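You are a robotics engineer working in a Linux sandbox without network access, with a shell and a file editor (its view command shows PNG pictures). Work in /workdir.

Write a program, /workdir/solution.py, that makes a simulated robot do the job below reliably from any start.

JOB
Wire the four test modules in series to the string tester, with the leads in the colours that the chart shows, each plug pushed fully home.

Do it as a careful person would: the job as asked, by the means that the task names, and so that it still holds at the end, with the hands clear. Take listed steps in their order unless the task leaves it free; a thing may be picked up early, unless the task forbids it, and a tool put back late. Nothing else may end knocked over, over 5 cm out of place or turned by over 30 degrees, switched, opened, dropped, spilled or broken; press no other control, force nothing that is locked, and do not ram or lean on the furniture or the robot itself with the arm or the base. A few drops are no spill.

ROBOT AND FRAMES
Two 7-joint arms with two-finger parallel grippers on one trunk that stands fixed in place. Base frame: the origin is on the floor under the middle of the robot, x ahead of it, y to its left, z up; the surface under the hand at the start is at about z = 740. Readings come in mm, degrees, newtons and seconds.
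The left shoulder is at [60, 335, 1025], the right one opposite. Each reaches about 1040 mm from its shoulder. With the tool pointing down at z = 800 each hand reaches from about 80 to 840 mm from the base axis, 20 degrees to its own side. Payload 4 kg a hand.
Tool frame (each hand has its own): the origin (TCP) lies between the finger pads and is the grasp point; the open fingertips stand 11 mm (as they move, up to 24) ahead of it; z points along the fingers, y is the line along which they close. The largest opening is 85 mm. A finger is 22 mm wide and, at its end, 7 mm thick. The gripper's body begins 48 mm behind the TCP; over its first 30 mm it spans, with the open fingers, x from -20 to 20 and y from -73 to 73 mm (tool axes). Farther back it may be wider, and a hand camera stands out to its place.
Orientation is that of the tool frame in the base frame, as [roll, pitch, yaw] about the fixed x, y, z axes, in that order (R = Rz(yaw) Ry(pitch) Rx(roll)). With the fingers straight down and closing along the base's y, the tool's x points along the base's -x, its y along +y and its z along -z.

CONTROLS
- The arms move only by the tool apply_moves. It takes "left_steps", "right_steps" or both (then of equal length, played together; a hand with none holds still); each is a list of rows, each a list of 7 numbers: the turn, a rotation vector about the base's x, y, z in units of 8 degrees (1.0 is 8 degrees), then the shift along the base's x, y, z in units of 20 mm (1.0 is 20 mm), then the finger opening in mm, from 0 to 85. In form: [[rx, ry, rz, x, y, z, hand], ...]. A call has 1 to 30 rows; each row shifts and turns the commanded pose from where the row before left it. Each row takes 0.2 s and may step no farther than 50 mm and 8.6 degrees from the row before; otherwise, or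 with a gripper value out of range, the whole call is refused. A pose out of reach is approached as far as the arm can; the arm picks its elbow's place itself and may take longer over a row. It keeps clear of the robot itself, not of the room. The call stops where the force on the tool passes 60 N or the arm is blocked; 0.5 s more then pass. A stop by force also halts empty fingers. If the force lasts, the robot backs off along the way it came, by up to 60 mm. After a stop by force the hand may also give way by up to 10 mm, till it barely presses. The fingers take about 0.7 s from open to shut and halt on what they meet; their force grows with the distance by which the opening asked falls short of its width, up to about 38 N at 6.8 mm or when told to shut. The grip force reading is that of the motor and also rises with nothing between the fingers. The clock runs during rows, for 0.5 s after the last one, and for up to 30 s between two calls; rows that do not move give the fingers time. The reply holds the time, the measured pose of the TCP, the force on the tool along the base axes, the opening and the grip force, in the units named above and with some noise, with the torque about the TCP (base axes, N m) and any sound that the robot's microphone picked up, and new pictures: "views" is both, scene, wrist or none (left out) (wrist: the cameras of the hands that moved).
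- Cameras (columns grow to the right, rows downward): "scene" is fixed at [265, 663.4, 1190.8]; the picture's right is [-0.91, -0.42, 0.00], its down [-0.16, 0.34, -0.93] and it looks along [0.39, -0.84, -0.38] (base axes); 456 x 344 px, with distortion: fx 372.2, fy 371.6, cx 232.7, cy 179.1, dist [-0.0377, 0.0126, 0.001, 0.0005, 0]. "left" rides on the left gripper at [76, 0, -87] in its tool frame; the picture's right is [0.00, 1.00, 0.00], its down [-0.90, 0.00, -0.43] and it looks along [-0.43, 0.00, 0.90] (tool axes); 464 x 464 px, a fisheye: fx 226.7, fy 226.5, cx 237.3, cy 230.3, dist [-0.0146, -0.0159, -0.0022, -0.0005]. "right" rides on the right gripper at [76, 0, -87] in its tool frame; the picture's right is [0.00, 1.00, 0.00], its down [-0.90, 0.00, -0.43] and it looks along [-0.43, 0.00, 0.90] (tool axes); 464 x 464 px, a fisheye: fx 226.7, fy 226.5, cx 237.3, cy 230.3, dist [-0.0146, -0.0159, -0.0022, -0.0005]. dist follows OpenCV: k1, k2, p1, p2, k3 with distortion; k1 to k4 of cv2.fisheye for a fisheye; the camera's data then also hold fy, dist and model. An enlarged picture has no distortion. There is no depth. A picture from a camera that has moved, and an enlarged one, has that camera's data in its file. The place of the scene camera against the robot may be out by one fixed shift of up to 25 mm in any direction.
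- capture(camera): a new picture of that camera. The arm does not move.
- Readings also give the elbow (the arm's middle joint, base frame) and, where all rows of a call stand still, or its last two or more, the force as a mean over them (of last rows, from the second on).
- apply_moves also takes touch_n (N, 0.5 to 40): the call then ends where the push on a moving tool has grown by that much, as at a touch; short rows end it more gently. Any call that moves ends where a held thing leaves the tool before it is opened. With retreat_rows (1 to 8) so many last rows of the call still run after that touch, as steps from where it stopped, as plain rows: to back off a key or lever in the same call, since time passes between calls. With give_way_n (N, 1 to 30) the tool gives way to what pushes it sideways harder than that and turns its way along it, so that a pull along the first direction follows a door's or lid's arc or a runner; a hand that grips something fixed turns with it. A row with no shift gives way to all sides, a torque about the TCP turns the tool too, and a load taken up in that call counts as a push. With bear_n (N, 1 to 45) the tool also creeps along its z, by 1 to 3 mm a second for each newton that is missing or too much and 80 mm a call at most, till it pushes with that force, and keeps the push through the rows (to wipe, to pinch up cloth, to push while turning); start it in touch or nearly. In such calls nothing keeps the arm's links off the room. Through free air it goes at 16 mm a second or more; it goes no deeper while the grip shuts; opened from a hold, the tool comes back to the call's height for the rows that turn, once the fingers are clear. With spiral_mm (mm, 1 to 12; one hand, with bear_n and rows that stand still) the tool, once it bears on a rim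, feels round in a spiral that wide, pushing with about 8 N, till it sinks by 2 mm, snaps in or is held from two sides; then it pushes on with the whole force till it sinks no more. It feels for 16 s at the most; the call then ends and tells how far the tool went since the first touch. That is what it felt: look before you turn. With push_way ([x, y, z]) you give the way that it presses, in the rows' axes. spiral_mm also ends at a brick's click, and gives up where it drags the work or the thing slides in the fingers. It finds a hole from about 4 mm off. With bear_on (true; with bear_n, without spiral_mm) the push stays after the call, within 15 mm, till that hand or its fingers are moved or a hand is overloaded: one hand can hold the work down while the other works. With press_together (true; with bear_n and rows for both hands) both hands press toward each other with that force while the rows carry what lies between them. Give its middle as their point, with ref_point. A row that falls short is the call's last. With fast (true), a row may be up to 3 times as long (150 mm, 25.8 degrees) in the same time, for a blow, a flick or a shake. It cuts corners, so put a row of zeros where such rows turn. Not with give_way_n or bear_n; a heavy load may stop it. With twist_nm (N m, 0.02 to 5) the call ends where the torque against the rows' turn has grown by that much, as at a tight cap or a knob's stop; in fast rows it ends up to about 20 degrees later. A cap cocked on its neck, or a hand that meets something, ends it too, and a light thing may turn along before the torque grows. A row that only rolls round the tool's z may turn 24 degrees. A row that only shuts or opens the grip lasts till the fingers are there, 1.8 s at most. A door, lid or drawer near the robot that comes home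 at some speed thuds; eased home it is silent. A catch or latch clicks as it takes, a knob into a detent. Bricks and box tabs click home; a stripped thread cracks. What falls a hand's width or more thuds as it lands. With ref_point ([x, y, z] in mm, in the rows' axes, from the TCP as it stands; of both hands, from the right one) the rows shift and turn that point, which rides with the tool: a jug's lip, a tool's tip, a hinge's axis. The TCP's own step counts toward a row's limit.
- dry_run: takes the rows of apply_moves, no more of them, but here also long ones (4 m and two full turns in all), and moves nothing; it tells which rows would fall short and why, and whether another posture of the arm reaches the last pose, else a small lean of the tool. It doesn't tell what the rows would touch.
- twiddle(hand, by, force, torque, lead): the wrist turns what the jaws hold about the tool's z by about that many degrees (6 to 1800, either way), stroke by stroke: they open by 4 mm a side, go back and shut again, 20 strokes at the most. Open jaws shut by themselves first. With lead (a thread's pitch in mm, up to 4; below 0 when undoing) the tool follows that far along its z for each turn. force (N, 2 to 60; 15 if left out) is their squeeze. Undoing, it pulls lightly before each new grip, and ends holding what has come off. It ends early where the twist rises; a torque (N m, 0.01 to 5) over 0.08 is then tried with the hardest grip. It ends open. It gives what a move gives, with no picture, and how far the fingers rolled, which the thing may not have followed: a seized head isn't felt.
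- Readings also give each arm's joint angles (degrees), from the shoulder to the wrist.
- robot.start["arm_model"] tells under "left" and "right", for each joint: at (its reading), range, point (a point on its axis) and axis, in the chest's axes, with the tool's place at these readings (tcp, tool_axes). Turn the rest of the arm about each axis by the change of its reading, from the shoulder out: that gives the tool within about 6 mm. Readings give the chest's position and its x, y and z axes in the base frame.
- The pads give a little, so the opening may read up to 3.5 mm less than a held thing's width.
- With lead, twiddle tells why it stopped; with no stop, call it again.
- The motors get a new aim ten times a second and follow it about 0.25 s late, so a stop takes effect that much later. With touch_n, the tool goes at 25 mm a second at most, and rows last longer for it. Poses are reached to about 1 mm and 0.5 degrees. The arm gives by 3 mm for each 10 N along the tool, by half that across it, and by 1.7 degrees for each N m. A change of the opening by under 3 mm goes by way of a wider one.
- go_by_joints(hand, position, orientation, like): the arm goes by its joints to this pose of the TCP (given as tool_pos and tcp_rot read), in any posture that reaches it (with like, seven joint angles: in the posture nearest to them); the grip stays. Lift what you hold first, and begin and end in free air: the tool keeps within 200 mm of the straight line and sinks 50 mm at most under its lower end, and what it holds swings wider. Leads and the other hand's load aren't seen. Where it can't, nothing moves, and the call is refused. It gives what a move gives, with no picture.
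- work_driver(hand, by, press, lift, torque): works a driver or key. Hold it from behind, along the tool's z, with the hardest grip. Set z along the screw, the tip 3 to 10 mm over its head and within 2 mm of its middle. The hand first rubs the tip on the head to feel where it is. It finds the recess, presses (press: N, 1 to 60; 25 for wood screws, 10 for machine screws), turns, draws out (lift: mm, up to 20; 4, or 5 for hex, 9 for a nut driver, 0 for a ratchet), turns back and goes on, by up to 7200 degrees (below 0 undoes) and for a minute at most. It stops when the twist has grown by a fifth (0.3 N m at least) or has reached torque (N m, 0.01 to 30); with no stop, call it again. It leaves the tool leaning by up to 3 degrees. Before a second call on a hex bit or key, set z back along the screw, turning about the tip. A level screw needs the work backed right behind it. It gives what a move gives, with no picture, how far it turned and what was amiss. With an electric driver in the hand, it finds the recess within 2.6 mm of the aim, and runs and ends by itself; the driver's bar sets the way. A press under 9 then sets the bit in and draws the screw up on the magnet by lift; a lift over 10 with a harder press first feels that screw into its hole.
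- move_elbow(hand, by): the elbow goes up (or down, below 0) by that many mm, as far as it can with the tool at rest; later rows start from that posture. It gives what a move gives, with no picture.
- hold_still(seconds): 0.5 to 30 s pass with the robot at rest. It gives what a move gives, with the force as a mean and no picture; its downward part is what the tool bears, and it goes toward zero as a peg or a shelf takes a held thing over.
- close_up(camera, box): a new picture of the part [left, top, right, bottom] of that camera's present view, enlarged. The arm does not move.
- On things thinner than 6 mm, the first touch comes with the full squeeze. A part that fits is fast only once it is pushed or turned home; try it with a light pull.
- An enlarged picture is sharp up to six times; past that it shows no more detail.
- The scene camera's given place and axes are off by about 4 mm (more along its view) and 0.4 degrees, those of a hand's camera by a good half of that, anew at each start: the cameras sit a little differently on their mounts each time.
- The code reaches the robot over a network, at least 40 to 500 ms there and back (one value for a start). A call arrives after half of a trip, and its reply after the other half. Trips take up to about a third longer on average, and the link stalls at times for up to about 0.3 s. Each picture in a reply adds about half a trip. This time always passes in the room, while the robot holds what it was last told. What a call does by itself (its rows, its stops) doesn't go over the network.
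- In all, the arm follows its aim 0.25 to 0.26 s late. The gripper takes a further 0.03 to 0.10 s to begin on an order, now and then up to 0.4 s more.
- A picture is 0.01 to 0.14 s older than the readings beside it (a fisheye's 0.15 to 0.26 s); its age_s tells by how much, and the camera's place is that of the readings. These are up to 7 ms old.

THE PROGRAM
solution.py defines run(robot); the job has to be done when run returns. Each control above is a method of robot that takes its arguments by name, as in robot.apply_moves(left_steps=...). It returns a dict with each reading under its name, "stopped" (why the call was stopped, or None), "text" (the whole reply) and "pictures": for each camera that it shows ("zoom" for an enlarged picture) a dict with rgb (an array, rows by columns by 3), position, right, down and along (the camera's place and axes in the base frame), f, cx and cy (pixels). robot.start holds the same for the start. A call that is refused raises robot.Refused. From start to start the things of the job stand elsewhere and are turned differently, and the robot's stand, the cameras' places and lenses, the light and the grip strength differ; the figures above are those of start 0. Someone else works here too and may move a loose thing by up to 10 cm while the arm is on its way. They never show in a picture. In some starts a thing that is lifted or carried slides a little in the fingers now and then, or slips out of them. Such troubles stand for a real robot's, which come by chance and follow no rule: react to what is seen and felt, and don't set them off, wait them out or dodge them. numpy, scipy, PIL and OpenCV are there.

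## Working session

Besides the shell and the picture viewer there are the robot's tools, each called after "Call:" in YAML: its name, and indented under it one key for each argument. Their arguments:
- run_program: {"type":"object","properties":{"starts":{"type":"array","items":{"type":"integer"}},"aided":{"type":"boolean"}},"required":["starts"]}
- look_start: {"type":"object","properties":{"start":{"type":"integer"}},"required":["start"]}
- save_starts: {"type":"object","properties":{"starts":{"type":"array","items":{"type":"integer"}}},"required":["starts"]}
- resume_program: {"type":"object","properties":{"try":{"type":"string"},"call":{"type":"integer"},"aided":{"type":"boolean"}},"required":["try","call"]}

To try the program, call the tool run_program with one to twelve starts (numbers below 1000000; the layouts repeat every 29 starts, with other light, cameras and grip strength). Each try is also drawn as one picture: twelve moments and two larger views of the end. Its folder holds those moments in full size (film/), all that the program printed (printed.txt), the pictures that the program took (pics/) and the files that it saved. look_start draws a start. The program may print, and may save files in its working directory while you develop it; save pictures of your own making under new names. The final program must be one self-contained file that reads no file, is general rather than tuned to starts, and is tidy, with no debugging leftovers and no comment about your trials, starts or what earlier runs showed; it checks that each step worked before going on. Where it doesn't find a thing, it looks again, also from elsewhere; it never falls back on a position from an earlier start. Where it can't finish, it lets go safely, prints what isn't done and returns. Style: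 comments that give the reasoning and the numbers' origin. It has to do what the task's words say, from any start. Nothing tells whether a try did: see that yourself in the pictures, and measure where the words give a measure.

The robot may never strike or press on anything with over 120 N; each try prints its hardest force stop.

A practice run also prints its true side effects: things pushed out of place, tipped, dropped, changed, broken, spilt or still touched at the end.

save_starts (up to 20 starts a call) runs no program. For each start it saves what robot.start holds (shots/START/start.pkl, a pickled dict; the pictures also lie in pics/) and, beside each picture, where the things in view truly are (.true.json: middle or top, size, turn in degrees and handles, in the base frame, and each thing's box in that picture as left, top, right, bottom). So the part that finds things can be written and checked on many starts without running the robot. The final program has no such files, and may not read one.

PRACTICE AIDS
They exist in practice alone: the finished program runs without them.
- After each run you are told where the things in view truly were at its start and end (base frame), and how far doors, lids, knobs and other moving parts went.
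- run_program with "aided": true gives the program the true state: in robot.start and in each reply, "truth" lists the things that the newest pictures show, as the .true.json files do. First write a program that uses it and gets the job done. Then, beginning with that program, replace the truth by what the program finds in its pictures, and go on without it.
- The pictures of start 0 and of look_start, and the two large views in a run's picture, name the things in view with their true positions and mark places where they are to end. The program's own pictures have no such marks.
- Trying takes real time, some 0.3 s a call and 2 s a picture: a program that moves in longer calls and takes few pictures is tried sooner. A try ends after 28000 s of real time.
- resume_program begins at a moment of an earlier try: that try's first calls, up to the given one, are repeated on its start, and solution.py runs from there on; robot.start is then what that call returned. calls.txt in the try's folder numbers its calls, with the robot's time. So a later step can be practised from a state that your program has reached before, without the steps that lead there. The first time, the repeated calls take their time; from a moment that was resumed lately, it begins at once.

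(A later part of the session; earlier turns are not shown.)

View /workdir/view/a.png

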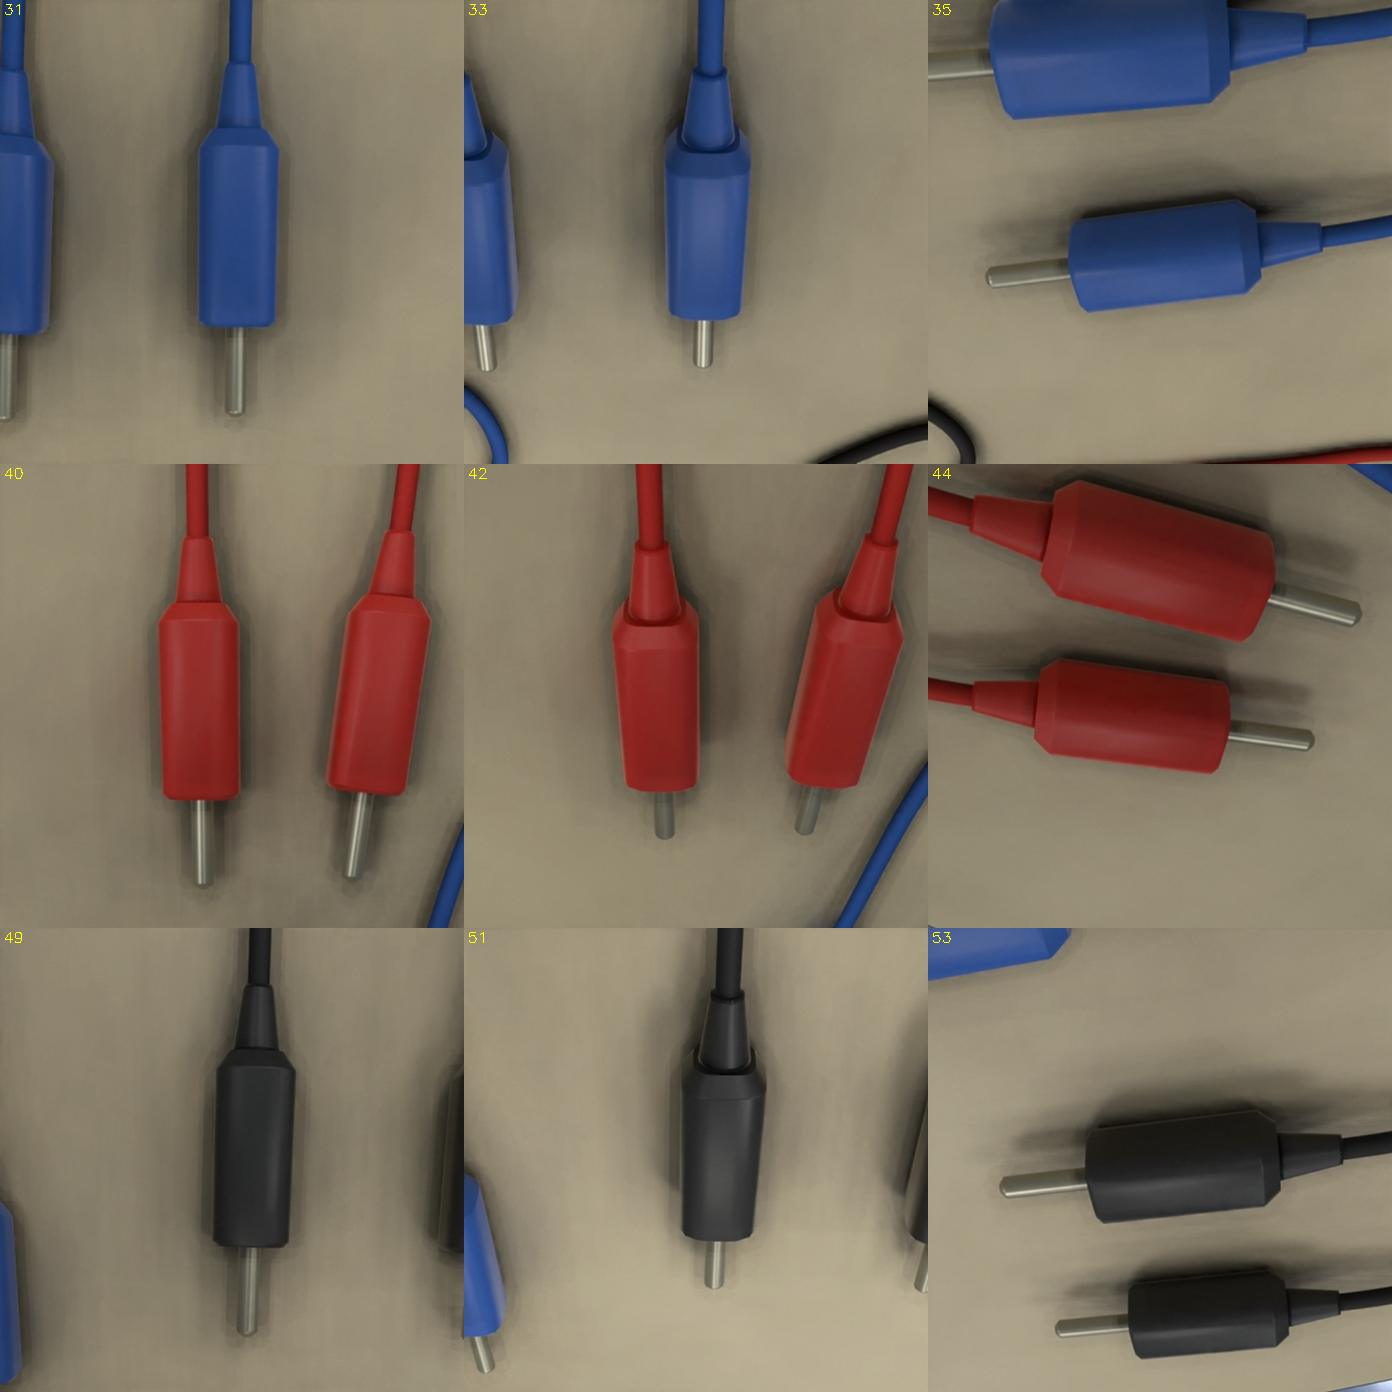

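```bash
cd /workdir && ls -la . src dev runs && cat src/a_head.py src/b_vision.py
```

```text
.:
total 96
drwxr-xr-x  9 agent agent  4096 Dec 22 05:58 .
drwxr-xr-x 22 root  root   4096 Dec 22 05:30 ..
drwxr-xr-x  2 agent agent  4096 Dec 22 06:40 dev
drwxr-xr-x  2 agent agent  4096 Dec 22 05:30 pics
drwxr-xr-x 16 agent agent  4096 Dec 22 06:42 runs
drwxr-xr-x 31 agent agent  4096 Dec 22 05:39 shots
-rw-r--r--  1 agent agent 60919 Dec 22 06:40 solution.py
drwxr-xr-x  2 agent agent  4096 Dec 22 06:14 src
drwxr-xr-x  3 agent agent  4096 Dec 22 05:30 start0
drwxr-xr-x  2 agent agent  4096 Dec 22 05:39 view

dev:
total 92
drwxr-xr-x 2 agent agent 4096 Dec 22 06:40 .
drwxr-xr-x 9 agent agent 4096 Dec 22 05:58 ..
-rw-r--r-- 1 agent agent 2156 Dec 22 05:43 base.py
-rw-r--r-- 1 agent agent  297 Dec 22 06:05 build.py
-rw-r--r-- 1 agent agent 4053 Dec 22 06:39 dbg.py
-rw-r--r-- 1 agent agent 1119 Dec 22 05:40 e1.py
-rw-r--r-- 1 agent agent 1382 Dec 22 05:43 e2.py
-rw-r--r-- 1 agent agent 1675 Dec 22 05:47 e3.py
-rw-r--r-- 1 agent agent 2656 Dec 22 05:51 e4.py
-rw-r--r-- 1 agent agent 2072 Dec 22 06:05 e5.py
-rw-r--r-- 1 agent agent  602 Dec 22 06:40 e6.py
-rw-r--r-- 1 agent agent 1425 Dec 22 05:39 geo.py
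-rw-r--r-- 1 agent agent 1503 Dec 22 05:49 kin.py
-rw-r--r-- 1 agent agent 1977 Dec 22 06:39 lib.py
-rw-r--r-- 1 agent agent  595 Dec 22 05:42 m.py
-rw-r--r-- 1 agent agent  592 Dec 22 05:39 mont.py
-rw-r--r-- 1 agent agent 1267 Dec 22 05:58 t1.py
-rw-r--r-- 1 agent agent  824 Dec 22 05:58 t2.py
-rw-r--r-- 1 agent agent 2143 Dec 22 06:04 t3.py
-rw-r--r-- 1 agent agent  551 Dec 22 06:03 t4.py
-rw-r--r-- 1 agent agent 1267 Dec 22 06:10 t5.py
-rw-r--r-- 1 agent agent  308 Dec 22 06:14 t6.py
-rw-r--r-- 1 agent agent  811 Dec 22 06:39 t7.py

runs:
total 72
drwxr-xr-x 16 agent agent  4096 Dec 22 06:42 .
drwxr-xr-x  9 agent agent  4096 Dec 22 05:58 ..
drwxr-xr-x  4 agent agent  4096 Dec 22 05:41 003_start0
drwxr-xr-x  4 agent agent  4096 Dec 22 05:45 004_start0
drwxr-xr-x  4 agent agent  4096 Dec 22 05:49 005_start0
drwxr-xr-x  4 agent agent  4096 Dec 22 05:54 006_start0
drwxr-xr-x  4 agent agent  4096 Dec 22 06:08 007_start0
drwxr-xr-x  4 agent agent  4096 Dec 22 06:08 007_start1
drwxr-xr-x  4 agent agent  4096 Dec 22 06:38 008_start0
drwxr-xr-x  4 agent agent  4096 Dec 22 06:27 008_start12
drwxr-xr-x  4 agent agent 12288 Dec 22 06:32 008_start5
drwxr-xr-x  4 agent agent  4096 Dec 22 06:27 008_start7
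drwxr-xr-x  4 agent agent  4096 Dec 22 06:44 009_start2
drwxr-xr-x  4 agent agent  4096 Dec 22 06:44 009_start3
drwxr-xr-x  4 agent agent  4096 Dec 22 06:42 009_start6
drwxr-xr-x  4 agent agent  4096 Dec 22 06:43 009_start9

src:
total 72
drwxr-xr-x 2 agent agent  4096 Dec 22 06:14 .
drwxr-xr-x 9 agent agent  4096 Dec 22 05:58 ..
-rw-r--r-- 1 agent agent  3933 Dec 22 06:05 a_head.py
-rw-r--r-- 1 agent agent 16684 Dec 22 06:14 b_vision.py
-rw-r--r-- 1 agent agent  6406 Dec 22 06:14 c_rig.py
-rw-r--r-- 1 agent agent 10549 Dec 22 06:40 d_arm.py
-rw-r--r-- 1 agent agent 18681 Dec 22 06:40 e_job.py
"""Wire four test modules in series to the string tester.

A plug lies flat and has to go in upright.  It is gripped with the fingers at 66 degrees to its
pin, so the hand leans 24 degrees to pick it up and 66 degrees, towards the robot, to push it in.
Held like that, the hand's own camera looks along the plug and sees both the pin and the socket.

Lengths are in mm and places in the base frame.  Sizes of the things were measured in enlarged
pictures; those of the hand and the cameras come from the robot's description.
"""
import copy
import itertools

import cv2
import numpy as np
from scipy.ndimage import map_coordinates
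from scipy.optimize import least_squares
from scipy.spatial.transform import Rotation

HANDS = ("left", "right")
UP = np.array([0.0, 0.0, 1.0])

# The wall chart: (colour of the lead, one socket, the other socket).
CHART = (("blue", "module 1 +", "module 2 -"),
         ("blue", "module 2 +", "module 3 -"),
         ("blue", "module 3 +", "module 4 -"),
         ("black", "module 1 -", "tester -"),
         ("red", "tester +", "module 4 +"))

# The units are bolted down in one row; this is how far each stands to the left of the tester.
UNITS = {"module 1": 295.0, "module 2": 155.0, "tester": 0.0, "module 3": -155.0, "module 4": -295.0}
SOCKET_PITCH = 50.0     # between the two sockets of a unit
DISC_RADIUS = 10.0      # the red (+) or black (-) disc round each hole
BOX_HEIGHT = 35.0       # of the sockets above the bench
BENCH_Z = 740.0         # from the robot's description; refined from the sockets

# A plug, along its axis from its middle: the pin's tip, the body's front, the boot's end.
TIP, FRONT, BOOT_END = 30.5, 14.5, -30.5
HALF_WIDTH = 7.0        # the body is a rounded square of 14 mm
# Its parts as rings: (place on the axis, half width, exponent of the superellipse).
PLUG_PARTS = {"body": ((FRONT, 7.0, 4), (-15.5, 7.0, 4), (-18.5, 5.2, 4)),
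              "boot": ((-18.5, 4.2, 2), (BOOT_END, 2.6, 2)),
              "pin": ((FRONT, 2.0, 2), (TIP - 1.0, 2.0, 2), (TIP, 1.2, 2)),
              "cable": ((BOOT_END, 2.3, 2), (BOOT_END - 15.0, 3.0, 2))}


class Failed(Exception):
    """A step did not work; the text says which."""


def unit(v):
    v = np.asarray(v, float)
    return v / np.maximum(np.linalg.norm(v, axis=-1, keepdims=True), 1e-9)


def turn(axis, degrees):
    return Rotation.from_rotvec(unit(axis) * np.radians(degrees)).as_matrix()


def rotvec(matrix):
    return Rotation.from_matrix(matrix).as_rotvec()


def frame_along(axis, up=UP):
    """Axes (as columns) whose x is `axis` and whose z is as near to `up` as can be."""
    x = unit(axis)
    y = np.cross(up, x)
    y = unit(y if np.linalg.norm(y) > 1e-3 else np.cross([1.0, 0.0, 0.0], x))
    return np.column_stack([x, y, np.cross(x, y)])


def hand_axes(bearing, lean):
    """Tool axes with the camera on the side `bearing` (degrees from the base's x), and the hand
    leaning to that side by `lean` degrees from straight down."""
    return turn(UP, bearing) @ turn([0, 1, 0], lean) @ np.diag([1.0, -1.0, -1.0])


class Pose:
    """A place and three axes (columns); `a @ b` is the pose b, given in a, in a's parent frame."""

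    def __init__(self, at, axes):
        self.at, self.axes = np.array(at, float), np.array(axes, float)

    def __matmul__(self, other):
        return Pose(self.place(other.at), self.axes @ other.axes)

    def inverse(self):
        return Pose(-self.axes.T @ self.at, self.axes.T)

    def place(self, points):
        return np.asarray(points, float) @ self.axes.T + self.at

    def local(self, points):
        return (np.asarray(points, float) - self.at) @ self.axes

    def shifted(self, by):
        return Pose(self.at + by, self.axes)

    def nudged(self, step):
        """Shifted by step[:3] and turned by the rotation vector step[3:], both in its own axes."""
        return self @ Pose(step[:3], Rotation.from_rotvec(step[3:]).as_matrix())


# ---------------------------------------------------------------------------------- pictures

BENCH_RGB = np.array([150.0, 140.0, 118.0])     # pictures are balanced so that the bench has this


class View:
    """One picture of a hand's camera.  `eye` holds that camera's mounting error and colour gains."""

    def __init__(self, picture, eye):
        axes = np.column_stack([picture["right"], picture["down"], picture["along"]])
        self.given = Pose(picture["position"], Rotation.from_matrix(axes).as_matrix())
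        self.pose = self.given.nudged(eye["mount"])
        self.focal = np.array([picture["f"], picture.get("fy", picture["f"])])
        self.centre = np.array([picture["cx"], picture["cy"]])
        self.bend = picture["dist"] if picture.get("model") == "fisheye" else None
        self.rgb = (np.asarray(picture["rgb"], float) * eye["gain"]).astype(np.float32)
        self.tints = {}

    def project(self, points):
        x, y, z = np.moveaxis(self.pose.local(points), -1, 0)
        if self.bend is None:
            scale = 1 / np.maximum(z, 1e-3)
        else:
            r = np.hypot(x, y) + 1e-9
            angle = np.arctan2(r, z)
            scale = angle * np.polyval([*self.bend[::-1], 1.0], angle ** 2) / r
        return np.stack([x * scale, y * scale], -1) * self.focal + self.centre

    def shows(self, points):
        """Whether points are in the picture and not behind the nearly shut fingers, which stand up
        to 4 degrees under the camera's axis, with their knuckles lower down at both sides."""
        x, y, z = np.moveaxis(self.pose.local(points), -1, 0)
        pixel = self.project(points)
        return ((pixel > 1).all(-1) & (pixel < np.array(self.rgb.shape[1::-1]) - 2).all(-1)
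                & (np.hypot(x, y) < 1.8 * z) & (y < 0.06 * z + 0.5 * np.maximum(0, abs(x) - 0.25 * z)))

    def mm_per_pixel(self, point):
        return np.linalg.norm(point - self.pose.at) / self.focal[0]

    def tint(self, colour):
        """How like a plug of that colour each pixel is: about 0 on the bench and 1 on the plug."""
        if colour not in self.tints:
            r, g, b = cv2.split(cv2.GaussianBlur(self.rgb, (0, 0), 0.6))
            if colour == "blue":
                tint = (np.minimum(b - r, 2 * (b - g)) / (b + r + 20) + 0.05) / 0.45
            elif colour == "red":
                tint = ((r - np.maximum(g, b)) / (r + g + 20) - 0.05) / 0.36
            elif colour == "disc":
                tint = (170 - g) / 120      # red or black, on the white of a unit's top
            else:
                # Dark, and not merely a dark blue or the beige of a shadow on the bench.
                top = np.maximum(np.maximum(r, g), b)
                tint = (130 - top) / 85 - 2 * np.maximum(0, abs(b - r) / (b + r + 20) - 0.05)
            self.tints[colour] = np.clip(tint, 0, 1.1)
        return self.tints[colour]

    def read(self, image, points):
        return read_pixels(image, self.project(points))


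def read_pixels(image, pixels):
    if image.ndim == 3:
        return np.stack([read_pixels(layer, pixels) for layer in cv2.split(image)], -1)
    return map_coordinates(image, [pixels[..., 1], pixels[..., 0]], order=1, mode="nearest")


def grid(xs, ys, z):
    x, y = np.meshgrid(xs, ys, indexing="ij")
    return np.stack([x, y, np.full(x.shape, float(z))], -1)


def mosaic(views, colour, points):
    """The tint at the points, each from the view that sees it most steeply; and which are seen."""
    tint, best = np.zeros(points.shape[:-1], np.float32), np.zeros(points.shape[:-1])
    for view in views:
        steep = unit(view.pose.at - points)[..., 2] * view.shows(points)
        better = steep > best
        tint[better] = view.read(view.tint(colour), points[better])
        best[better] = steep[better]
    return tint, best > 0


# ---------------------------------------------------------------------------------- plugs

def _patch(along, across):
    return np.array([(s, t) for s in along for t in across], float)


# What a plug looks like from the side: points (along, across) and what their tint counts for.
# A bare cable fills a third of the body and goes on past its front, so it scores about nothing.
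PLUG_PATCHES = ((_patch(np.arange(-14, 12.1, 3.25), (-4.5, 4.5)), 0.6),
                (_patch(np.arange(-14, 12.1, 3.25), (0,)), 0.2),
                (_patch((-21, -25, -29, -33), (0,)), 0.2),
                (_patch(np.arange(-14, 12.1, 3.25), (-11, 11)), -0.5),
                (_patch((-24, -28), (-7, 7)), -0.2),
                (_patch((21, 25), (-4, 0, 4)), -0.3))
PLUG_POINTS = np.vstack([points for points, _ in PLUG_PATCHES])
PLUG_WEIGHTS = np.concatenate([np.full(len(points), w / len(points)) for points, w in PLUG_PATCHES])


class Plug:
    """A plug as seen: its pose has x along the pin.  `score` is about 0.9 for a clear sight."""

    def __init__(self, colour, pose, score):
        self.colour, self.pose, self.score, self.view = colour, pose, score, None


def likeness(views, colour, centres, axes):
    """For plugs supposed at these centres along these axes, how well the views bear each out."""
    total, seen = 0.0, 0.0
    for view in views:
        side = unit(np.cross(axes, centres - view.pose.at))
        points = (centres[:, None] + PLUG_POINTS[:, :1] * axes[:, None]
                  + PLUG_POINTS[:, 1:] * side[:, None])
        shown = view.shows(centres + FRONT * axes) & view.shows(centres - FRONT * axes)
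        total = total + shown * (view.read(view.tint(colour), points) @ PLUG_WEIGHTS)
        seen = seen + shown
    return total / np.maximum(seen, min(len(views), 2))


def spot_plugs(view, colour, points, cell):
    """Plugs in one view, taken to lie flat in the plane of a grid of points `cell` apart."""
    tint, seen = mosaic([view], colour, points)
    reach = int(40 / cell)
    bearings = np.radians(np.arange(0, 360, 15))
    scores = []
    for bearing in bearings:
        c, s = np.cos(bearing), np.sin(bearing)
        cells = np.round(PLUG_POINTS @ [[c, s], [-s, c]] / cell).astype(int) + reach
        kernel = np.zeros((2 * reach + 1,) * 2, np.float32)
        np.add.at(kernel, tuple(cells.T), PLUG_WEIGHTS)
        scores.append(cv2.filter2D(tint, -1, kernel, borderType=cv2.BORDER_CONSTANT))
    best = np.max(scores, 0) * cv2.erode(seen.astype(np.uint8), np.ones((reach // 2,) * 2))
    peaks = np.argwhere((best > 0.4) & (best == cv2.dilate(best, np.ones((5, 5)))))
    plugs, rng = [], np.random.default_rng(0)
    for i, j in sorted(peaks, key=lambda ij: -best[tuple(ij)])[:16]:
        centre, bearing = points[i, j], bearings[np.argmax([score[i, j] for score in scores])]
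        for spread in (1.0, 0.4):
            centres = centre + rng.normal(size=(120, 3)) * [1.5 * spread, 1.5 * spread, 0]
            angles = bearing + rng.normal(size=120) * 0.12 * spread
            axes = np.column_stack([np.cos(angles), np.sin(angles), 0 * angles])
            score = likeness([view], colour, centres, axes)
            top = np.argsort(-score)[:8]
            centre, bearing = centres[top].mean(0), angles[top].mean()
        axis = [np.cos(bearing), np.sin(bearing), 0]
        plugs.append(Plug(colour, Pose(centre, frame_along(axis)), score[top].mean()))
    return distinct(plugs)


def distinct(plugs):
    """The best of each bunch of sightings that overlap, as two real plugs cannot."""
    kept = []
    for plug in sorted(plugs, key=lambda p: -p.score):
        if all((abs(other.pose.local(plug.pose.at)) > [30, 11, 14]).any() for other in kept):
            kept.append(plug)
    return kept


def _rings(part):
    angle = np.linspace(0, 2 * np.pi, 24, endpoint=False)
    round_ = np.column_stack([np.cos(angle), np.sin(angle)])
    return np.vstack([np.column_stack([np.full(24, s), r * np.sign(round_) * abs(round_) ** (2 / n)])
                      for s, r, n in part])


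PLUG_RINGS = {name: _rings(part) for name, part in PLUG_PARTS.items()}


def outline(view, pose, parts):
    """Points of the plug (in its own frame) on its outline in a view, the outward normals there
    and the part that each belongs to."""
    hulls = {}
    for name, ring in PLUG_RINGS.items():
        pixels = view.project(pose.place(ring)).astype(np.float32)
        order = cv2.convexHull(pixels, returnPoints=False).ravel()
        hulls[name] = (ring[order], pixels[order])
    spacing = 1.2 / view.mm_per_pixel(pose.at)
    points, normals, names = [], [], []
    for name in parts:
        ring, pixels = hulls[name]
        run = np.r_[0, np.cumsum(np.linalg.norm(np.roll(pixels, -1, 0) - pixels, axis=1))]
        for at in np.arange(0, run[-1], spacing):
            i = np.searchsorted(run, at, "right") - 1
            j, share = (i + 1) % len(ring), (at - run[i]) / (run[i + 1] - run[i])
            pixel = pixels[i] + share * (pixels[j] - pixels[i])
            if any(cv2.pointPolygonTest(hull, pixel.tolist(), True) > -0.4 * spacing
                   for other, (_, hull) in hulls.items() if other != name):
                continue
            normal = unit((pixels[j] - pixels[i])[::-1] * [1, -1])
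            points.append(ring[i] + share * (ring[j] - ring[i]))
            normals.append(normal * np.sign(normal @ (pixel - pixels.mean(0))))
            names.append(name)
    return np.array(points), np.array(normals), np.array(names)


def find_edges(profiles, offsets):
    """Where each row of `profiles` (the strength of an edge at these offsets) peaks, and how high.
    Nearer peaks are favoured, so that the edges of neighbouring things count for less."""
    favoured = profiles * np.exp(-0.5 * (offsets / offsets[-1]) ** 2)
    rows, i = np.arange(len(profiles)), np.clip(favoured.argmax(1), 1, len(offsets) - 2)
    low, mid, high = (profiles[rows, i + k] for k in (-1, 0, 1))
    between = np.clip(0.5 * (low - high) / np.minimum(low - 2 * mid + high, -1e-6), -1, 1)
    return offsets[i] + between * (offsets[1] - offsets[0]), mid


def tint_edges(view, colour, pose, reach):
    """Outline points, their normals, the pixels where the plug's tint really ends, and weights."""
    points, normals, _ = outline(view, pose, ("body", "boot"))
    scale = view.mm_per_pixel(pose.at)
    offsets = np.linspace(-1, 1, 21) * max(reach / scale, 1.5)
    pixels = view.project(pose.place(points))
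    line = pixels[:, None] + offsets[:, None] * normals[:, None]
    step = normals[:, None] * max(1.0, 0.4 / scale)
    tint = view.tint(colour)
    shift, drop = find_edges(read_pixels(tint, line - step) - read_pixels(tint, line + step), offsets)
    weights = np.clip(drop / 0.3, 0, 1) * view.shows(pose.place(points))
    return points, normals, pixels + shift[:, None] * normals, weights


def fit_outline(views, pose, edges, slack, reaches):
    """Moves a plug's pose until its outline lies on the edges found in the views.

    `slack` is how far it may be off at the start (shifts, then turns, in its own axes).
    Gives the pose, the share of the outline that found an edge within 0.6 mm, and the spread
    that is left in each of the six directions."""
    start, slack, step = pose, np.asarray(slack, float), np.zeros(6)
    for reach in reaches:
        found = [(view, *edges(view, start.nudged(step * slack), reach)) for view in views]

        def misses(step):
            moved = start.nudged(step * slack)
            return np.concatenate([((view.project(moved.place(points)) - pixels) * normals).sum(1)
                                   * view.mm_per_pixel(moved.at)
                                   for view, points, normals, pixels, _ in found])

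        weights = np.concatenate([f[-1] for f in found])
        # An edge is good to about a pixel, and to the 0.4 mm by which a camera's place is known.
        noise = np.concatenate([np.full(len(f[1]), np.hypot(0.4, f[0].mm_per_pixel(pose.at)))
                                for f in found])
        for _ in range(3):
            miss = misses(step)
            slope = np.column_stack([(misses(step + 1e-3 * e) - miss) / 1e-3 for e in np.eye(6)])
            trust = weights / noise ** 2 / (1 + (miss / (0.3 * reach)) ** 2) ** 2
            normal = slope.T @ (slope * trust[:, None]) + np.eye(6)
            step = step - np.linalg.solve(normal, slope.T @ (miss * trust) + step)
    hits = (abs(misses(step)) < np.maximum(0.6, noise)) & (weights > 0.4)
    return (start.nudged(step * slack), hits.sum() / max(1, (weights > 0).sum()),
            slack * np.sqrt(np.diag(np.linalg.inv(normal))))



def pitched(bearing, pitch):
    bearing, pitch = np.radians(bearing), np.radians(pitch)
    return np.stack([np.cos(bearing) * np.cos(pitch), np.sin(bearing) * np.cos(pitch),
                     np.sin(pitch) + 0 * bearing], -1)


def angles_of(axis):
    """The bearing and the pitch of a unit vector, in degrees."""
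    return np.degrees(np.arctan2(axis[1], axis[0])), np.degrees(np.arcsin(np.clip(axis[2], -1, 1)))


# How a loose plug may lie: (height of its middle over the bench, pitch of its pin).  It lies flat,
# or its cable holds the boot up, or it is on top of a unit.
LIES = ((7, 0), (12, -20), (23, -45), (42, 0), (30, -70), (50, -30), (20, 20), (70, -45))


def measure_plug(views, sighting, bench, trusted=False):
    """The pose of a plug from enlarged views, the newest last; its score is then the share of its
    outline that they bear out.  A sighting that isn't trusted may be wrong in height and pitch, and
    end for end."""
    colour, view, rng = sighting.colour, views[-1], np.random.default_rng(0)
    bearing, pitch = angles_of(sighting.pose.axes[:, 0])
    ray = sighting.pose.at - views[0].pose.at
    lies = [(sighting.pose.at[2] - bench, pitch)] if trusted else []
    best = Plug(colour, sighting.pose, 0.0)
    for height, pitch in lies + list(LIES):
        centre = sighting.pose.at + ray * (bench + height - sighting.pose.at[2]) / ray[2]
        heading = bearing
        for spread in (1.0, 0.5, 0.2):
            centres = centre + rng.normal(size=(400, 3)) * [5 * spread, 5 * spread, 0]
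            headings = heading + rng.normal(size=400) * 18 * spread
            if spread == 1.0 and not trusted:
                headings[::2] += 180
            score = likeness([view], colour, centres, pitched(headings, pitch))
            top = np.argsort(-score)[:12]
            top = top[abs(headings[top] - headings[top[0]]) < 60]
            centre, heading = centres[top].mean(0), headings[top].mean()
        if score.max() < 0.35:
            continue
        pose, share, _ = fit_outline(views, Pose(centre, frame_along(pitched(heading, pitch))),
                                     lambda v, p, reach: tint_edges(v, colour, p, reach),
                                     [5, 5, 5, 0.3, 0.2, 0.2], [4, 3, 2, 1.2, 1])
        if share > best.score and pose.at[2] > bench + 2:
            best = Plug(colour, pose, share)
        if best.score > 0.85:
            break
    return best


def held_edges(view, colour, pose, reach):
    """Like tint_edges for a plug between the fingers, whose bright pin counts as well."""
    points, normals, _ = outline(view, pose, ("body", "boot", "pin"))
    scale = view.mm_per_pixel(pose.at)
    offsets = np.linspace(-1, 1, 31) * reach / scale
    pixels = view.project(pose.place(points))
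    line = pixels[:, None] + offsets[:, None] * normals[:, None]
    inner, outer = line - 1.5 * normals[:, None], line + 1.5 * normals[:, None]
    tint, rgb = view.tint(colour), cv2.GaussianBlur(view.rgb, (0, 0), 1.0)
    contrast = np.linalg.norm(read_pixels(rgb, inner) - read_pixels(rgb, outer), axis=-1) / 100
    strength = np.where(points[:, :1] > FRONT - 1, contrast,
                        read_pixels(tint, inner) - read_pixels(tint, outer))
    shift, drop = find_edges(strength, offsets)
    free = view.shows(pose.place(points)) | (abs(points[:, 1]) < 4.5)       # not against a pad
    return points, normals, pixels + shift[:, None] * normals, np.clip(drop / 0.2, 0, 1) * free


def measure_held(view, colour, expected):
    """The pose of a plug in the fingers and the share of its outline that bears it out.  The pads
    keep it in the plane between them, so it can only slide and tip in that plane."""
    best = expected, 0.0
    for along, pitch in itertools.product((0, 5, -5), (0, 0.15, -0.15, 0.35, -0.35)):
        pose, share, _ = fit_outline([view], expected.nudged([along, 0, 0, 0, pitch, 0]),
                                     lambda v, p, reach: held_edges(v, colour, p, reach),
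                                     [3, 0.7, 3, 0.1, 0.08, 0.02], [3, 2, 1, 0.6, 0.6])
        if share > best[1]:
            best = pose, share
        if share > 0.85:
            break
    return best
```

```bash
cd /workdir && cat src/c_rig.py src/d_arm.py
```

```text
# ---------------------------------------------------------------------------------- the rig

DISC_PLACES = np.array([[0, y + side * SOCKET_PITCH / 2, 0] for y in UNITS.values() for side in (1, -1)])


def circle(radius, count):
    angle = np.linspace(0, 2 * np.pi, count, endpoint=False)
    return radius * np.column_stack([np.cos(angle), np.sin(angle), 0 * angle])


def disc_scores(tint, cell):
    """In a map of the disc tint: how much darker each disc-sized spot is than the ring round it."""
    reach = int(15 / cell)
    radius = np.hypot(*np.mgrid[-reach:reach + 1, -reach:reach + 1]) * cell
    inner, outer = radius < DISC_RADIUS - 1, (radius > DISC_RADIUS + 1) & (radius < 15)
    return cv2.filter2D(tint, -1, (inner / inner.sum() - outer / outer.sum()).astype(np.float32))


def find_row(views):
    """The pose of the row of ten sockets (x away from the robot), or None if too few are seen."""
    cell = 2.0
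    points = grid(np.arange(450, 1000, cell), np.arange(-700, 700, cell), BENCH_Z + BOX_HEIGHT)
    tint, seen = mosaic(views, "disc", points)
    scores = np.clip(disc_scores(tint, cell) * seen, 0, 0.6)
    best, row = 0.0, None
    for yaw in np.arange(-25, 25.1, 0.5):
        shifts = np.round(DISC_PLACES @ turn(UP, yaw).T / cell).astype(int)
        total = sum(np.roll(scores, -shift[:2], (0, 1)) for shift in shifts)
        if total.max() > best:
            best, row = total.max(), Pose(points.reshape(-1, 3)[total.argmax()], turn(UP, yaw))
    return row if best > 0.6 * 6.5 else None


def find_disc(view, guess):
    """The middle of the disc within 7 mm of a guess, in the guess's level; None if not clear."""
    if not view.shows(guess + circle(20, 8)).all():
        return None
    tint = view.tint("disc")
    points = grid(np.arange(-22, 22.1), np.arange(-22, 22.1), 0) + guess
    scores = disc_scores(view.read(tint, points), 1.0)[15:-15, 15:-15]
    middle = points[15:-15, 15:-15].reshape(-1, 3)[scores.argmax()]
    spokes, offsets = circle(1, 48), np.linspace(-2.5, 2.5, 26)
    for _ in range(2):
        line = middle + spokes[:, None] * (DISC_RADIUS + offsets)[:, None]
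        step = 0.5 * spokes[:, None]
        out, drop = find_edges(view.read(tint, line - step) - view.read(tint, line + step), offsets)
        # A shift shows as a sine wave in the radii; blur adds the same to them all.
        slope = np.column_stack([spokes[:, :2], np.ones(len(spokes))])
        fit = least_squares(lambda p: slope @ p - out, np.zeros(3), loss="cauchy", f_scale=0.15)
        middle = middle + [*fit.x[:2], 0]
    return middle if ((abs(fit.fun) < 0.3) & (drop > 0.15)).mean() > 0.75 else None


def calibrate(row, sights):
    """Fits the row's pose and each camera's mounting error to discs seen from several sides.

    `sights` holds (side, view, number of the disc, pixel).  A mounting error turns with the hand
    while the discs stay put, which is what tells the two apart."""
    def unpack(p):
        mounts = p[6:].reshape(2, 6) * [3, 3, 3, 0.004, 0.004, 0.004]       # the stated errors
        return row.nudged(p[:6] * [10, 10, 10, 0.001, 0.001, 0.02]), dict(zip(HANDS, mounts))

    def misses(p):
        moved, mounts = unpack(p)
        result = [p]
        for side, view, number, pixel in sights:
            view.pose, disc = view.given.nudged(mounts[side]), moved.place(DISC_PLACES[number])
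            result.append((view.project(disc) - pixel) * view.mm_per_pixel(disc) / 0.15)
        return np.concatenate(result)

    return unpack(least_squares(misses, np.zeros(18), loss="soft_l1", f_scale=2.0).x)


def _boxes(spacing, *boxes):
    points = np.vstack([list(itertools.product(*(np.linspace(a, b, int((b - a) / spacing) + 2)
                                                 for a, b in box))) for box in boxes])
    return np.vstack([points, points * [1, -1, 1]])


# The hand in its tool frame, opened for a plug, as one camera sees the other hand: pads and
# fingers; then knuckles, body, camera and wrist.
HAND_POINTS = np.vstack([
    _boxes(5, ((-11, 11), (13, 19.5), (-13, 23)), ((-11, 11), (20, 27), (-15, 17))),
    _boxes(11, ((-15, 15), (0, 45), (-35, -14)), ((-19, 19), (0, 58), (-55, -35)),
           ((-21, 21), (0, 69), (-80, -55)), ((62, 92), (0, 18), (-95, -81))),
    _boxes(20, ((-56, 42), (0, 43), (-135, -80)), ((42, 103), (0, 18), (-125, -97)),
           ((-45, 84), (0, 48), (-175, -135)), ((-50, 50), (0, 50), (-340, -175)))])


class Rig:
    """The row of units on the bench, and the plugs that are in it."""

    def __init__(self, row, redness):
        self.row, self.bench = row, row.at[2] - BOX_HEIGHT
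        self.sockets, self.seated = {}, {}
        for name, places, red in zip(UNITS, row.place(DISC_PLACES).reshape(-1, 2, 3), redness.reshape(-1, 2)):
            self.sockets[name + " +"], self.sockets[name + " -"] = places[np.argsort(-red)]

    def seat(self, socket):
        """The pose of a plug that is fully home: its body stands on the disc."""
        return Pose(self.sockets[socket] + FRONT * UP, frame_along(-UP, -self.row.axes[:, 0]))

    def heights(self, points, plugs=()):
        """The top of what is under each point, with 2 mm to spare all round."""
        x, y, _ = self.row.local(points).T
        top = np.full(len(points), -BOX_HEIGHT)
        top[abs(y) > 430] = 15                          # things on the tables to either side
        # The boxes are 60 mm deep; behind them panels and display rise by up to 45 degrees.
        top = np.where((abs(y) < 362) & (x > -32), np.clip(x - 30, 0, 85), top)
        top[x > 150] = 1000                             # the wall
        top += self.row.at[2]
        for socket in self.seated:
            near = np.linalg.norm((points - self.sockets[socket])[:, :2], axis=1) < 13
            top[near] = self.row.at[2] + 55             # the plug and the stiff start of its cable
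        for plug in plugs:
            near = (abs(plug.pose.local(points)[:, :2]) < [21, 8.5]).all(1)
            top[near] = np.maximum(top[near], plug.pose.at[2] + HALF_WIDTH)
        return top

    def clearance(self, path, plugs=()):
        """How far the hand stays above everything along a path of stances."""
        points = np.vstack([pose_of(where).place(HAND_POINTS) for where in path])
        points = points[points[:, 2] < self.row.at[2] + 300]
        return (points[:, 2] - self.heights(points, plugs)).min(initial=300.0)
# ---------------------------------------------------------------------------------- arms
#
# A stance is (x, y, z, bearing, lean): the TCP and the two angles of hand_axes.  The fingers always
# close along a level line, so no other orientation is needed.

OPEN = 26.0     # leaves 6 mm to either side of a plug, and fits in between a lead's two plugs
CAMERA = np.array([76.0, 0.0, -87.0])       # in the tool frame
SIGHT = np.array([-0.23, 0.0, 0.97])        # 12 degrees above its axis, clear of the fingers
ROOM = 8.0      # degrees to spare at the joints, for the arm does not move quite as foreseen


def stance(at, bearing, lean):
    return np.array([*at, bearing, lean], float)


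def pose_of(where):
    return Pose(where[:3], hand_axes(*where[3:]))


def raised(where, by):
    return where + [0, 0, by, 0, 0]


def between(stances, step=45.0, swing=8.0):
    """Stances along straight legs through the given ones, at most a row (50 mm, 8.6 deg) apart."""
    path = []
    for a, b in zip(stances, stances[1:]):
        rows = max(np.linalg.norm((b - a)[:3]) / step, np.linalg.norm((b - a)[3:]) / swing, 1)
        path.extend(np.linspace(a, b, int(np.ceil(rows)) + 1)[1:])
    return path


class Chain:
    """An arm's joints, after robot.start["arm_model"].  It works on many postures at a time."""

    def __init__(self, start, side):
        model = start["arm_model"][side]
        chest = Pose(start["chest position"], np.transpose(start["chest axes"]))
        self.zero, self.limits = np.radians(model["at"]), np.radians(model["range"])
        self.points, self.axes = chest.place(model["point"]), unit(model["axis"]) @ chest.axes.T
        self.tool = chest @ Pose(model["tcp"], np.transpose(model["tool_axes"]))

    def forward(self, postures):
        """The tool's place and axes, and a point on each joint and its axis."""
        turned, shift = np.tile(np.eye(3), (len(postures), 1, 1)), np.zeros((len(postures), 3))
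        points, axes = [], []
        for point, axis, angle in zip(self.points, self.axes, (postures - self.zero).T):
            points.append(turned @ point + shift)
            axes.append(turned @ axis)
            turned = turned @ Rotation.from_rotvec(np.outer(angle, axis)).as_matrix()
            shift = points[-1] - turned @ point
        return (turned @ self.tool.at + shift, turned @ self.tool.axes,
                np.stack(points, 1), np.stack(axes, 1))

    def reach(self, postures, pose, rounds):
        """The postures moved to the pose with the least joint motion, which is the robot's way;
        with what each still misses (m and rad) and its joints' points."""
        for _ in range(rounds):
            at, tool, points, axes = self.forward(postures)
            miss = np.hstack([(pose.at - at) / 1000, rotvec(pose.axes @ tool.transpose(0, 2, 1))])
            rates = np.concatenate([np.cross(axes, at[:, None] - points) / 1000, axes], 2)
            gram = rates.transpose(0, 2, 1) @ rates + 1e-5 * np.eye(6)
            step = (rates @ np.linalg.solve(gram, miss[..., None]))[..., 0]
            postures = postures + step / np.maximum(1, abs(step).max(1, keepdims=True) / 0.5)
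        return postures, np.linalg.norm(miss, axis=1), points

    def postures_at(self, pose, count=60):
        seeds = np.random.default_rng(0).uniform(*self.limits.T, (count, 7))
        seeds[:, 1] = np.radians(40)        # upper arm up and forward, so the elbow ends on top
        postures, miss, _ = self.reach(seeds, pose, 30)
        return (postures[miss < 1e-3] + np.pi) % (2 * np.pi) - np.pi

    def room(self, postures, path):
        """How much room each posture leaves along a path, at its worst: degrees from a joint's end
        stop, a stretched elbow or a racing joint; 3 mm towards the bench or trunk count as one."""
        room, outward = np.full(len(postures), 90.0), np.sign(self.points[0, 1])
        for where in path:
            before = postures
            postures, miss, points = self.reach(postures, pose_of(where), 4)
            ends = np.minimum(postures - self.limits[:, 0], self.limits[:, 1] - postures)
            ends[:, 3] = np.minimum(ends[:, 3], postures[:, 3] - np.radians(15))
            elbow = points[:, 3]
            room = np.min([room, np.degrees(ends.min(1)), np.where(miss < 2e-3, 90, -90),
                           45 - np.degrees(abs(postures - before).max(1)),
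                           (elbow[:, 2] - BENCH_Z - 200) / 3, outward * elbow[:, 1] / 3], 0)
        return room


class Hand:
    """One arm with its gripper and camera."""

    def __init__(self, robot, side):
        self.robot, self.side, self.chain = robot, side, Chain(robot.start, side)
        self.outward = 1 if side == "left" else -1
        self.eye = {"mount": np.zeros(6), "gain": np.ones(3)}
        self.opening, self.stance = OPEN, stance([0, 0, 0], 180, 0)
        self.read(robot.start, True)
        self.wide = View(robot.start["pictures"][side], self.eye)
        self.mounting = self.pose.inverse() @ self.wide.given

    def read(self, reply, anew):
        """Takes in a reply.  After a stop, the next rows count `anew` from where the tool is."""
        self.reply = reply
        axes = Rotation.from_euler("xyz", reply[self.side + "_tcp_rot"], degrees=True).as_matrix()
        self.pose = Pose(reply[self.side + "_tool_pos"], axes)
        self.posture = np.radians(reply[self.side + "_joint angles"])
        self.width = reply[self.side + "_opening"]
        if anew:
            bearing = np.degrees(np.arctan2(axes[0, 1], -axes[1, 1]))
            bearing += 360 * round((self.stance[3] - bearing) / 360)
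            self.aim = self.pose
            self.stance = stance(self.pose.at, bearing, np.degrees(np.arctan2(-axes[2, 0], -axes[2, 2])))

    def rows(self, aim, path):
        rows = []
        for pose in map(pose_of, path):
            swing, shift = np.degrees(rotvec(pose.axes @ aim.axes.T)), pose.at - aim.at
            count = int(max(np.linalg.norm(swing) / 8.5, np.linalg.norm(shift) / 49)) + 1
            rows += [np.r_[swing / 8 / count, shift / 20 / count, self.opening].tolist()] * count
            aim = pose
        return rows

    def play(self, rows, **options):
        """Plays rows and tells whether they all ran."""
        for i in range(0, len(rows), 30):
            reply = self.robot.apply_moves(**{self.side + "_steps": rows[i:i + 30]}, **options)
            short = bool(reply["stopped"]) or "out of reach" in reply["text"]
            self.read(reply, short or "bear_n" in options)
            if short:
                return False
        return True

    def go(self, *stances, step=45.0, **options):
        """Moves through the stances and tells whether it got there."""
        path = between([self.stance, *stances], step)
        # Two rows at rest, as the arm lags and a picture is up to 0.26 s older than its place.
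        rows = self.rows(self.aim, path + path[-1:] * (0 if options else 2))
        self.aim, self.stance = pose_of(path[-1]), path[-1]
        if not self.play(rows, **options):
            # The bearing is counted on past full turns; take its count from the nearest stance.
            self.stance = min(path, key=lambda s: np.linalg.norm(s[:3] - self.pose.at))
            self.read(self.reply, True)
            return False
        return True

    def grip(self, opening):
        self.opening = opening
        self.play([[0, 0, 0, 0, 0, 0, opening]])

    def must_go(self, *stances):
        if not self.go(*stances):
            raise Failed(f"the {self.side} hand was stopped: {self.reply['stopped'] or 'out of reach'}")

    def best_posture(self, route):
        """The most room that a posture leaves for a route from here, and that posture; None stands
        for the present one, which is kept if it leaves enough."""
        path = between([self.stance, *route])
        present = self.chain.room(self.posture[None], path)[0]
        if present > ROOM:
            return present, None
        postures = self.chain.postures_at(self.aim)
        room = self.chain.room(postures, [self.stance] + path)
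        if present >= room.max(initial=-180) - 2:
            return present, None
        # Of postures that are about as good, the nearest is the quickest to get into.
        best = np.argmax(np.minimum(room, 2.5 * ROOM) - abs(postures - self.posture).max(1))
        return room[best], postures[best]

    def take_posture(self, posture, where=None):
        """Goes into a posture by the joints, with the hand in free air."""
        if posture is None:
            return
        where = self.stance if where is None else where
        pose = pose_of(where)
        angles = Rotation.from_matrix(pose.axes).as_euler("xyz", degrees=True)
        try:
            reply = self.robot.go_by_joints(hand=self.side, position=pose.at.tolist(),
                                            orientation=angles.tolist(), like=np.degrees(posture).tolist())
        except self.robot.Refused as refusal:
            raise Failed(f"the {self.side} arm cannot change its posture: {refusal}")
        self.stance, self.aim = where, pose
        self.read(reply, bool(reply["stopped"]))

    def travel(self, where):
        """Goes to a stance in free air: straight if the joints allow it, else by the joints."""
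        if abs(where - self.stance).max() < 1:
            return
        if self.chain.room(self.posture[None], between([self.stance, where]))[0] > 3 and self.go(where):
            return
        postures = self.chain.postures_at(pose_of(where))
        self.take_posture(postures[self.chain.room(postures, [where]).argmax()], where)
        self.must_go(where)

    def look(self):
        self.wide = View(self.robot.capture(camera=self.side)["pictures"][self.side], self.eye)
        return self.wide

    def zoom(self, points, margin):
        """An enlarged picture of the points and `margin` mm round them."""
        lens = copy.copy(self.wide)
        lens.pose = self.pose @ self.mounting
        pixels = lens.project(np.atleast_2d(points))
        half = np.ptp(pixels, axis=0).max() / 2 + margin / lens.mm_per_pixel(np.atleast_2d(points).mean(0))
        half = np.clip(half, 38, 170)       # sharp up to six times; wider than this is too warped
        middle = np.clip((pixels.min(0) + pixels.max(0)) / 2, half, np.array(lens.rgb.shape[1::-1]) - half)
        box = [int(round(v)) for v in (*(middle - half), *(middle + half))]
        return View(self.robot.close_up(camera=self.side, box=box)["pictures"]["zoom"], self.eye)
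```

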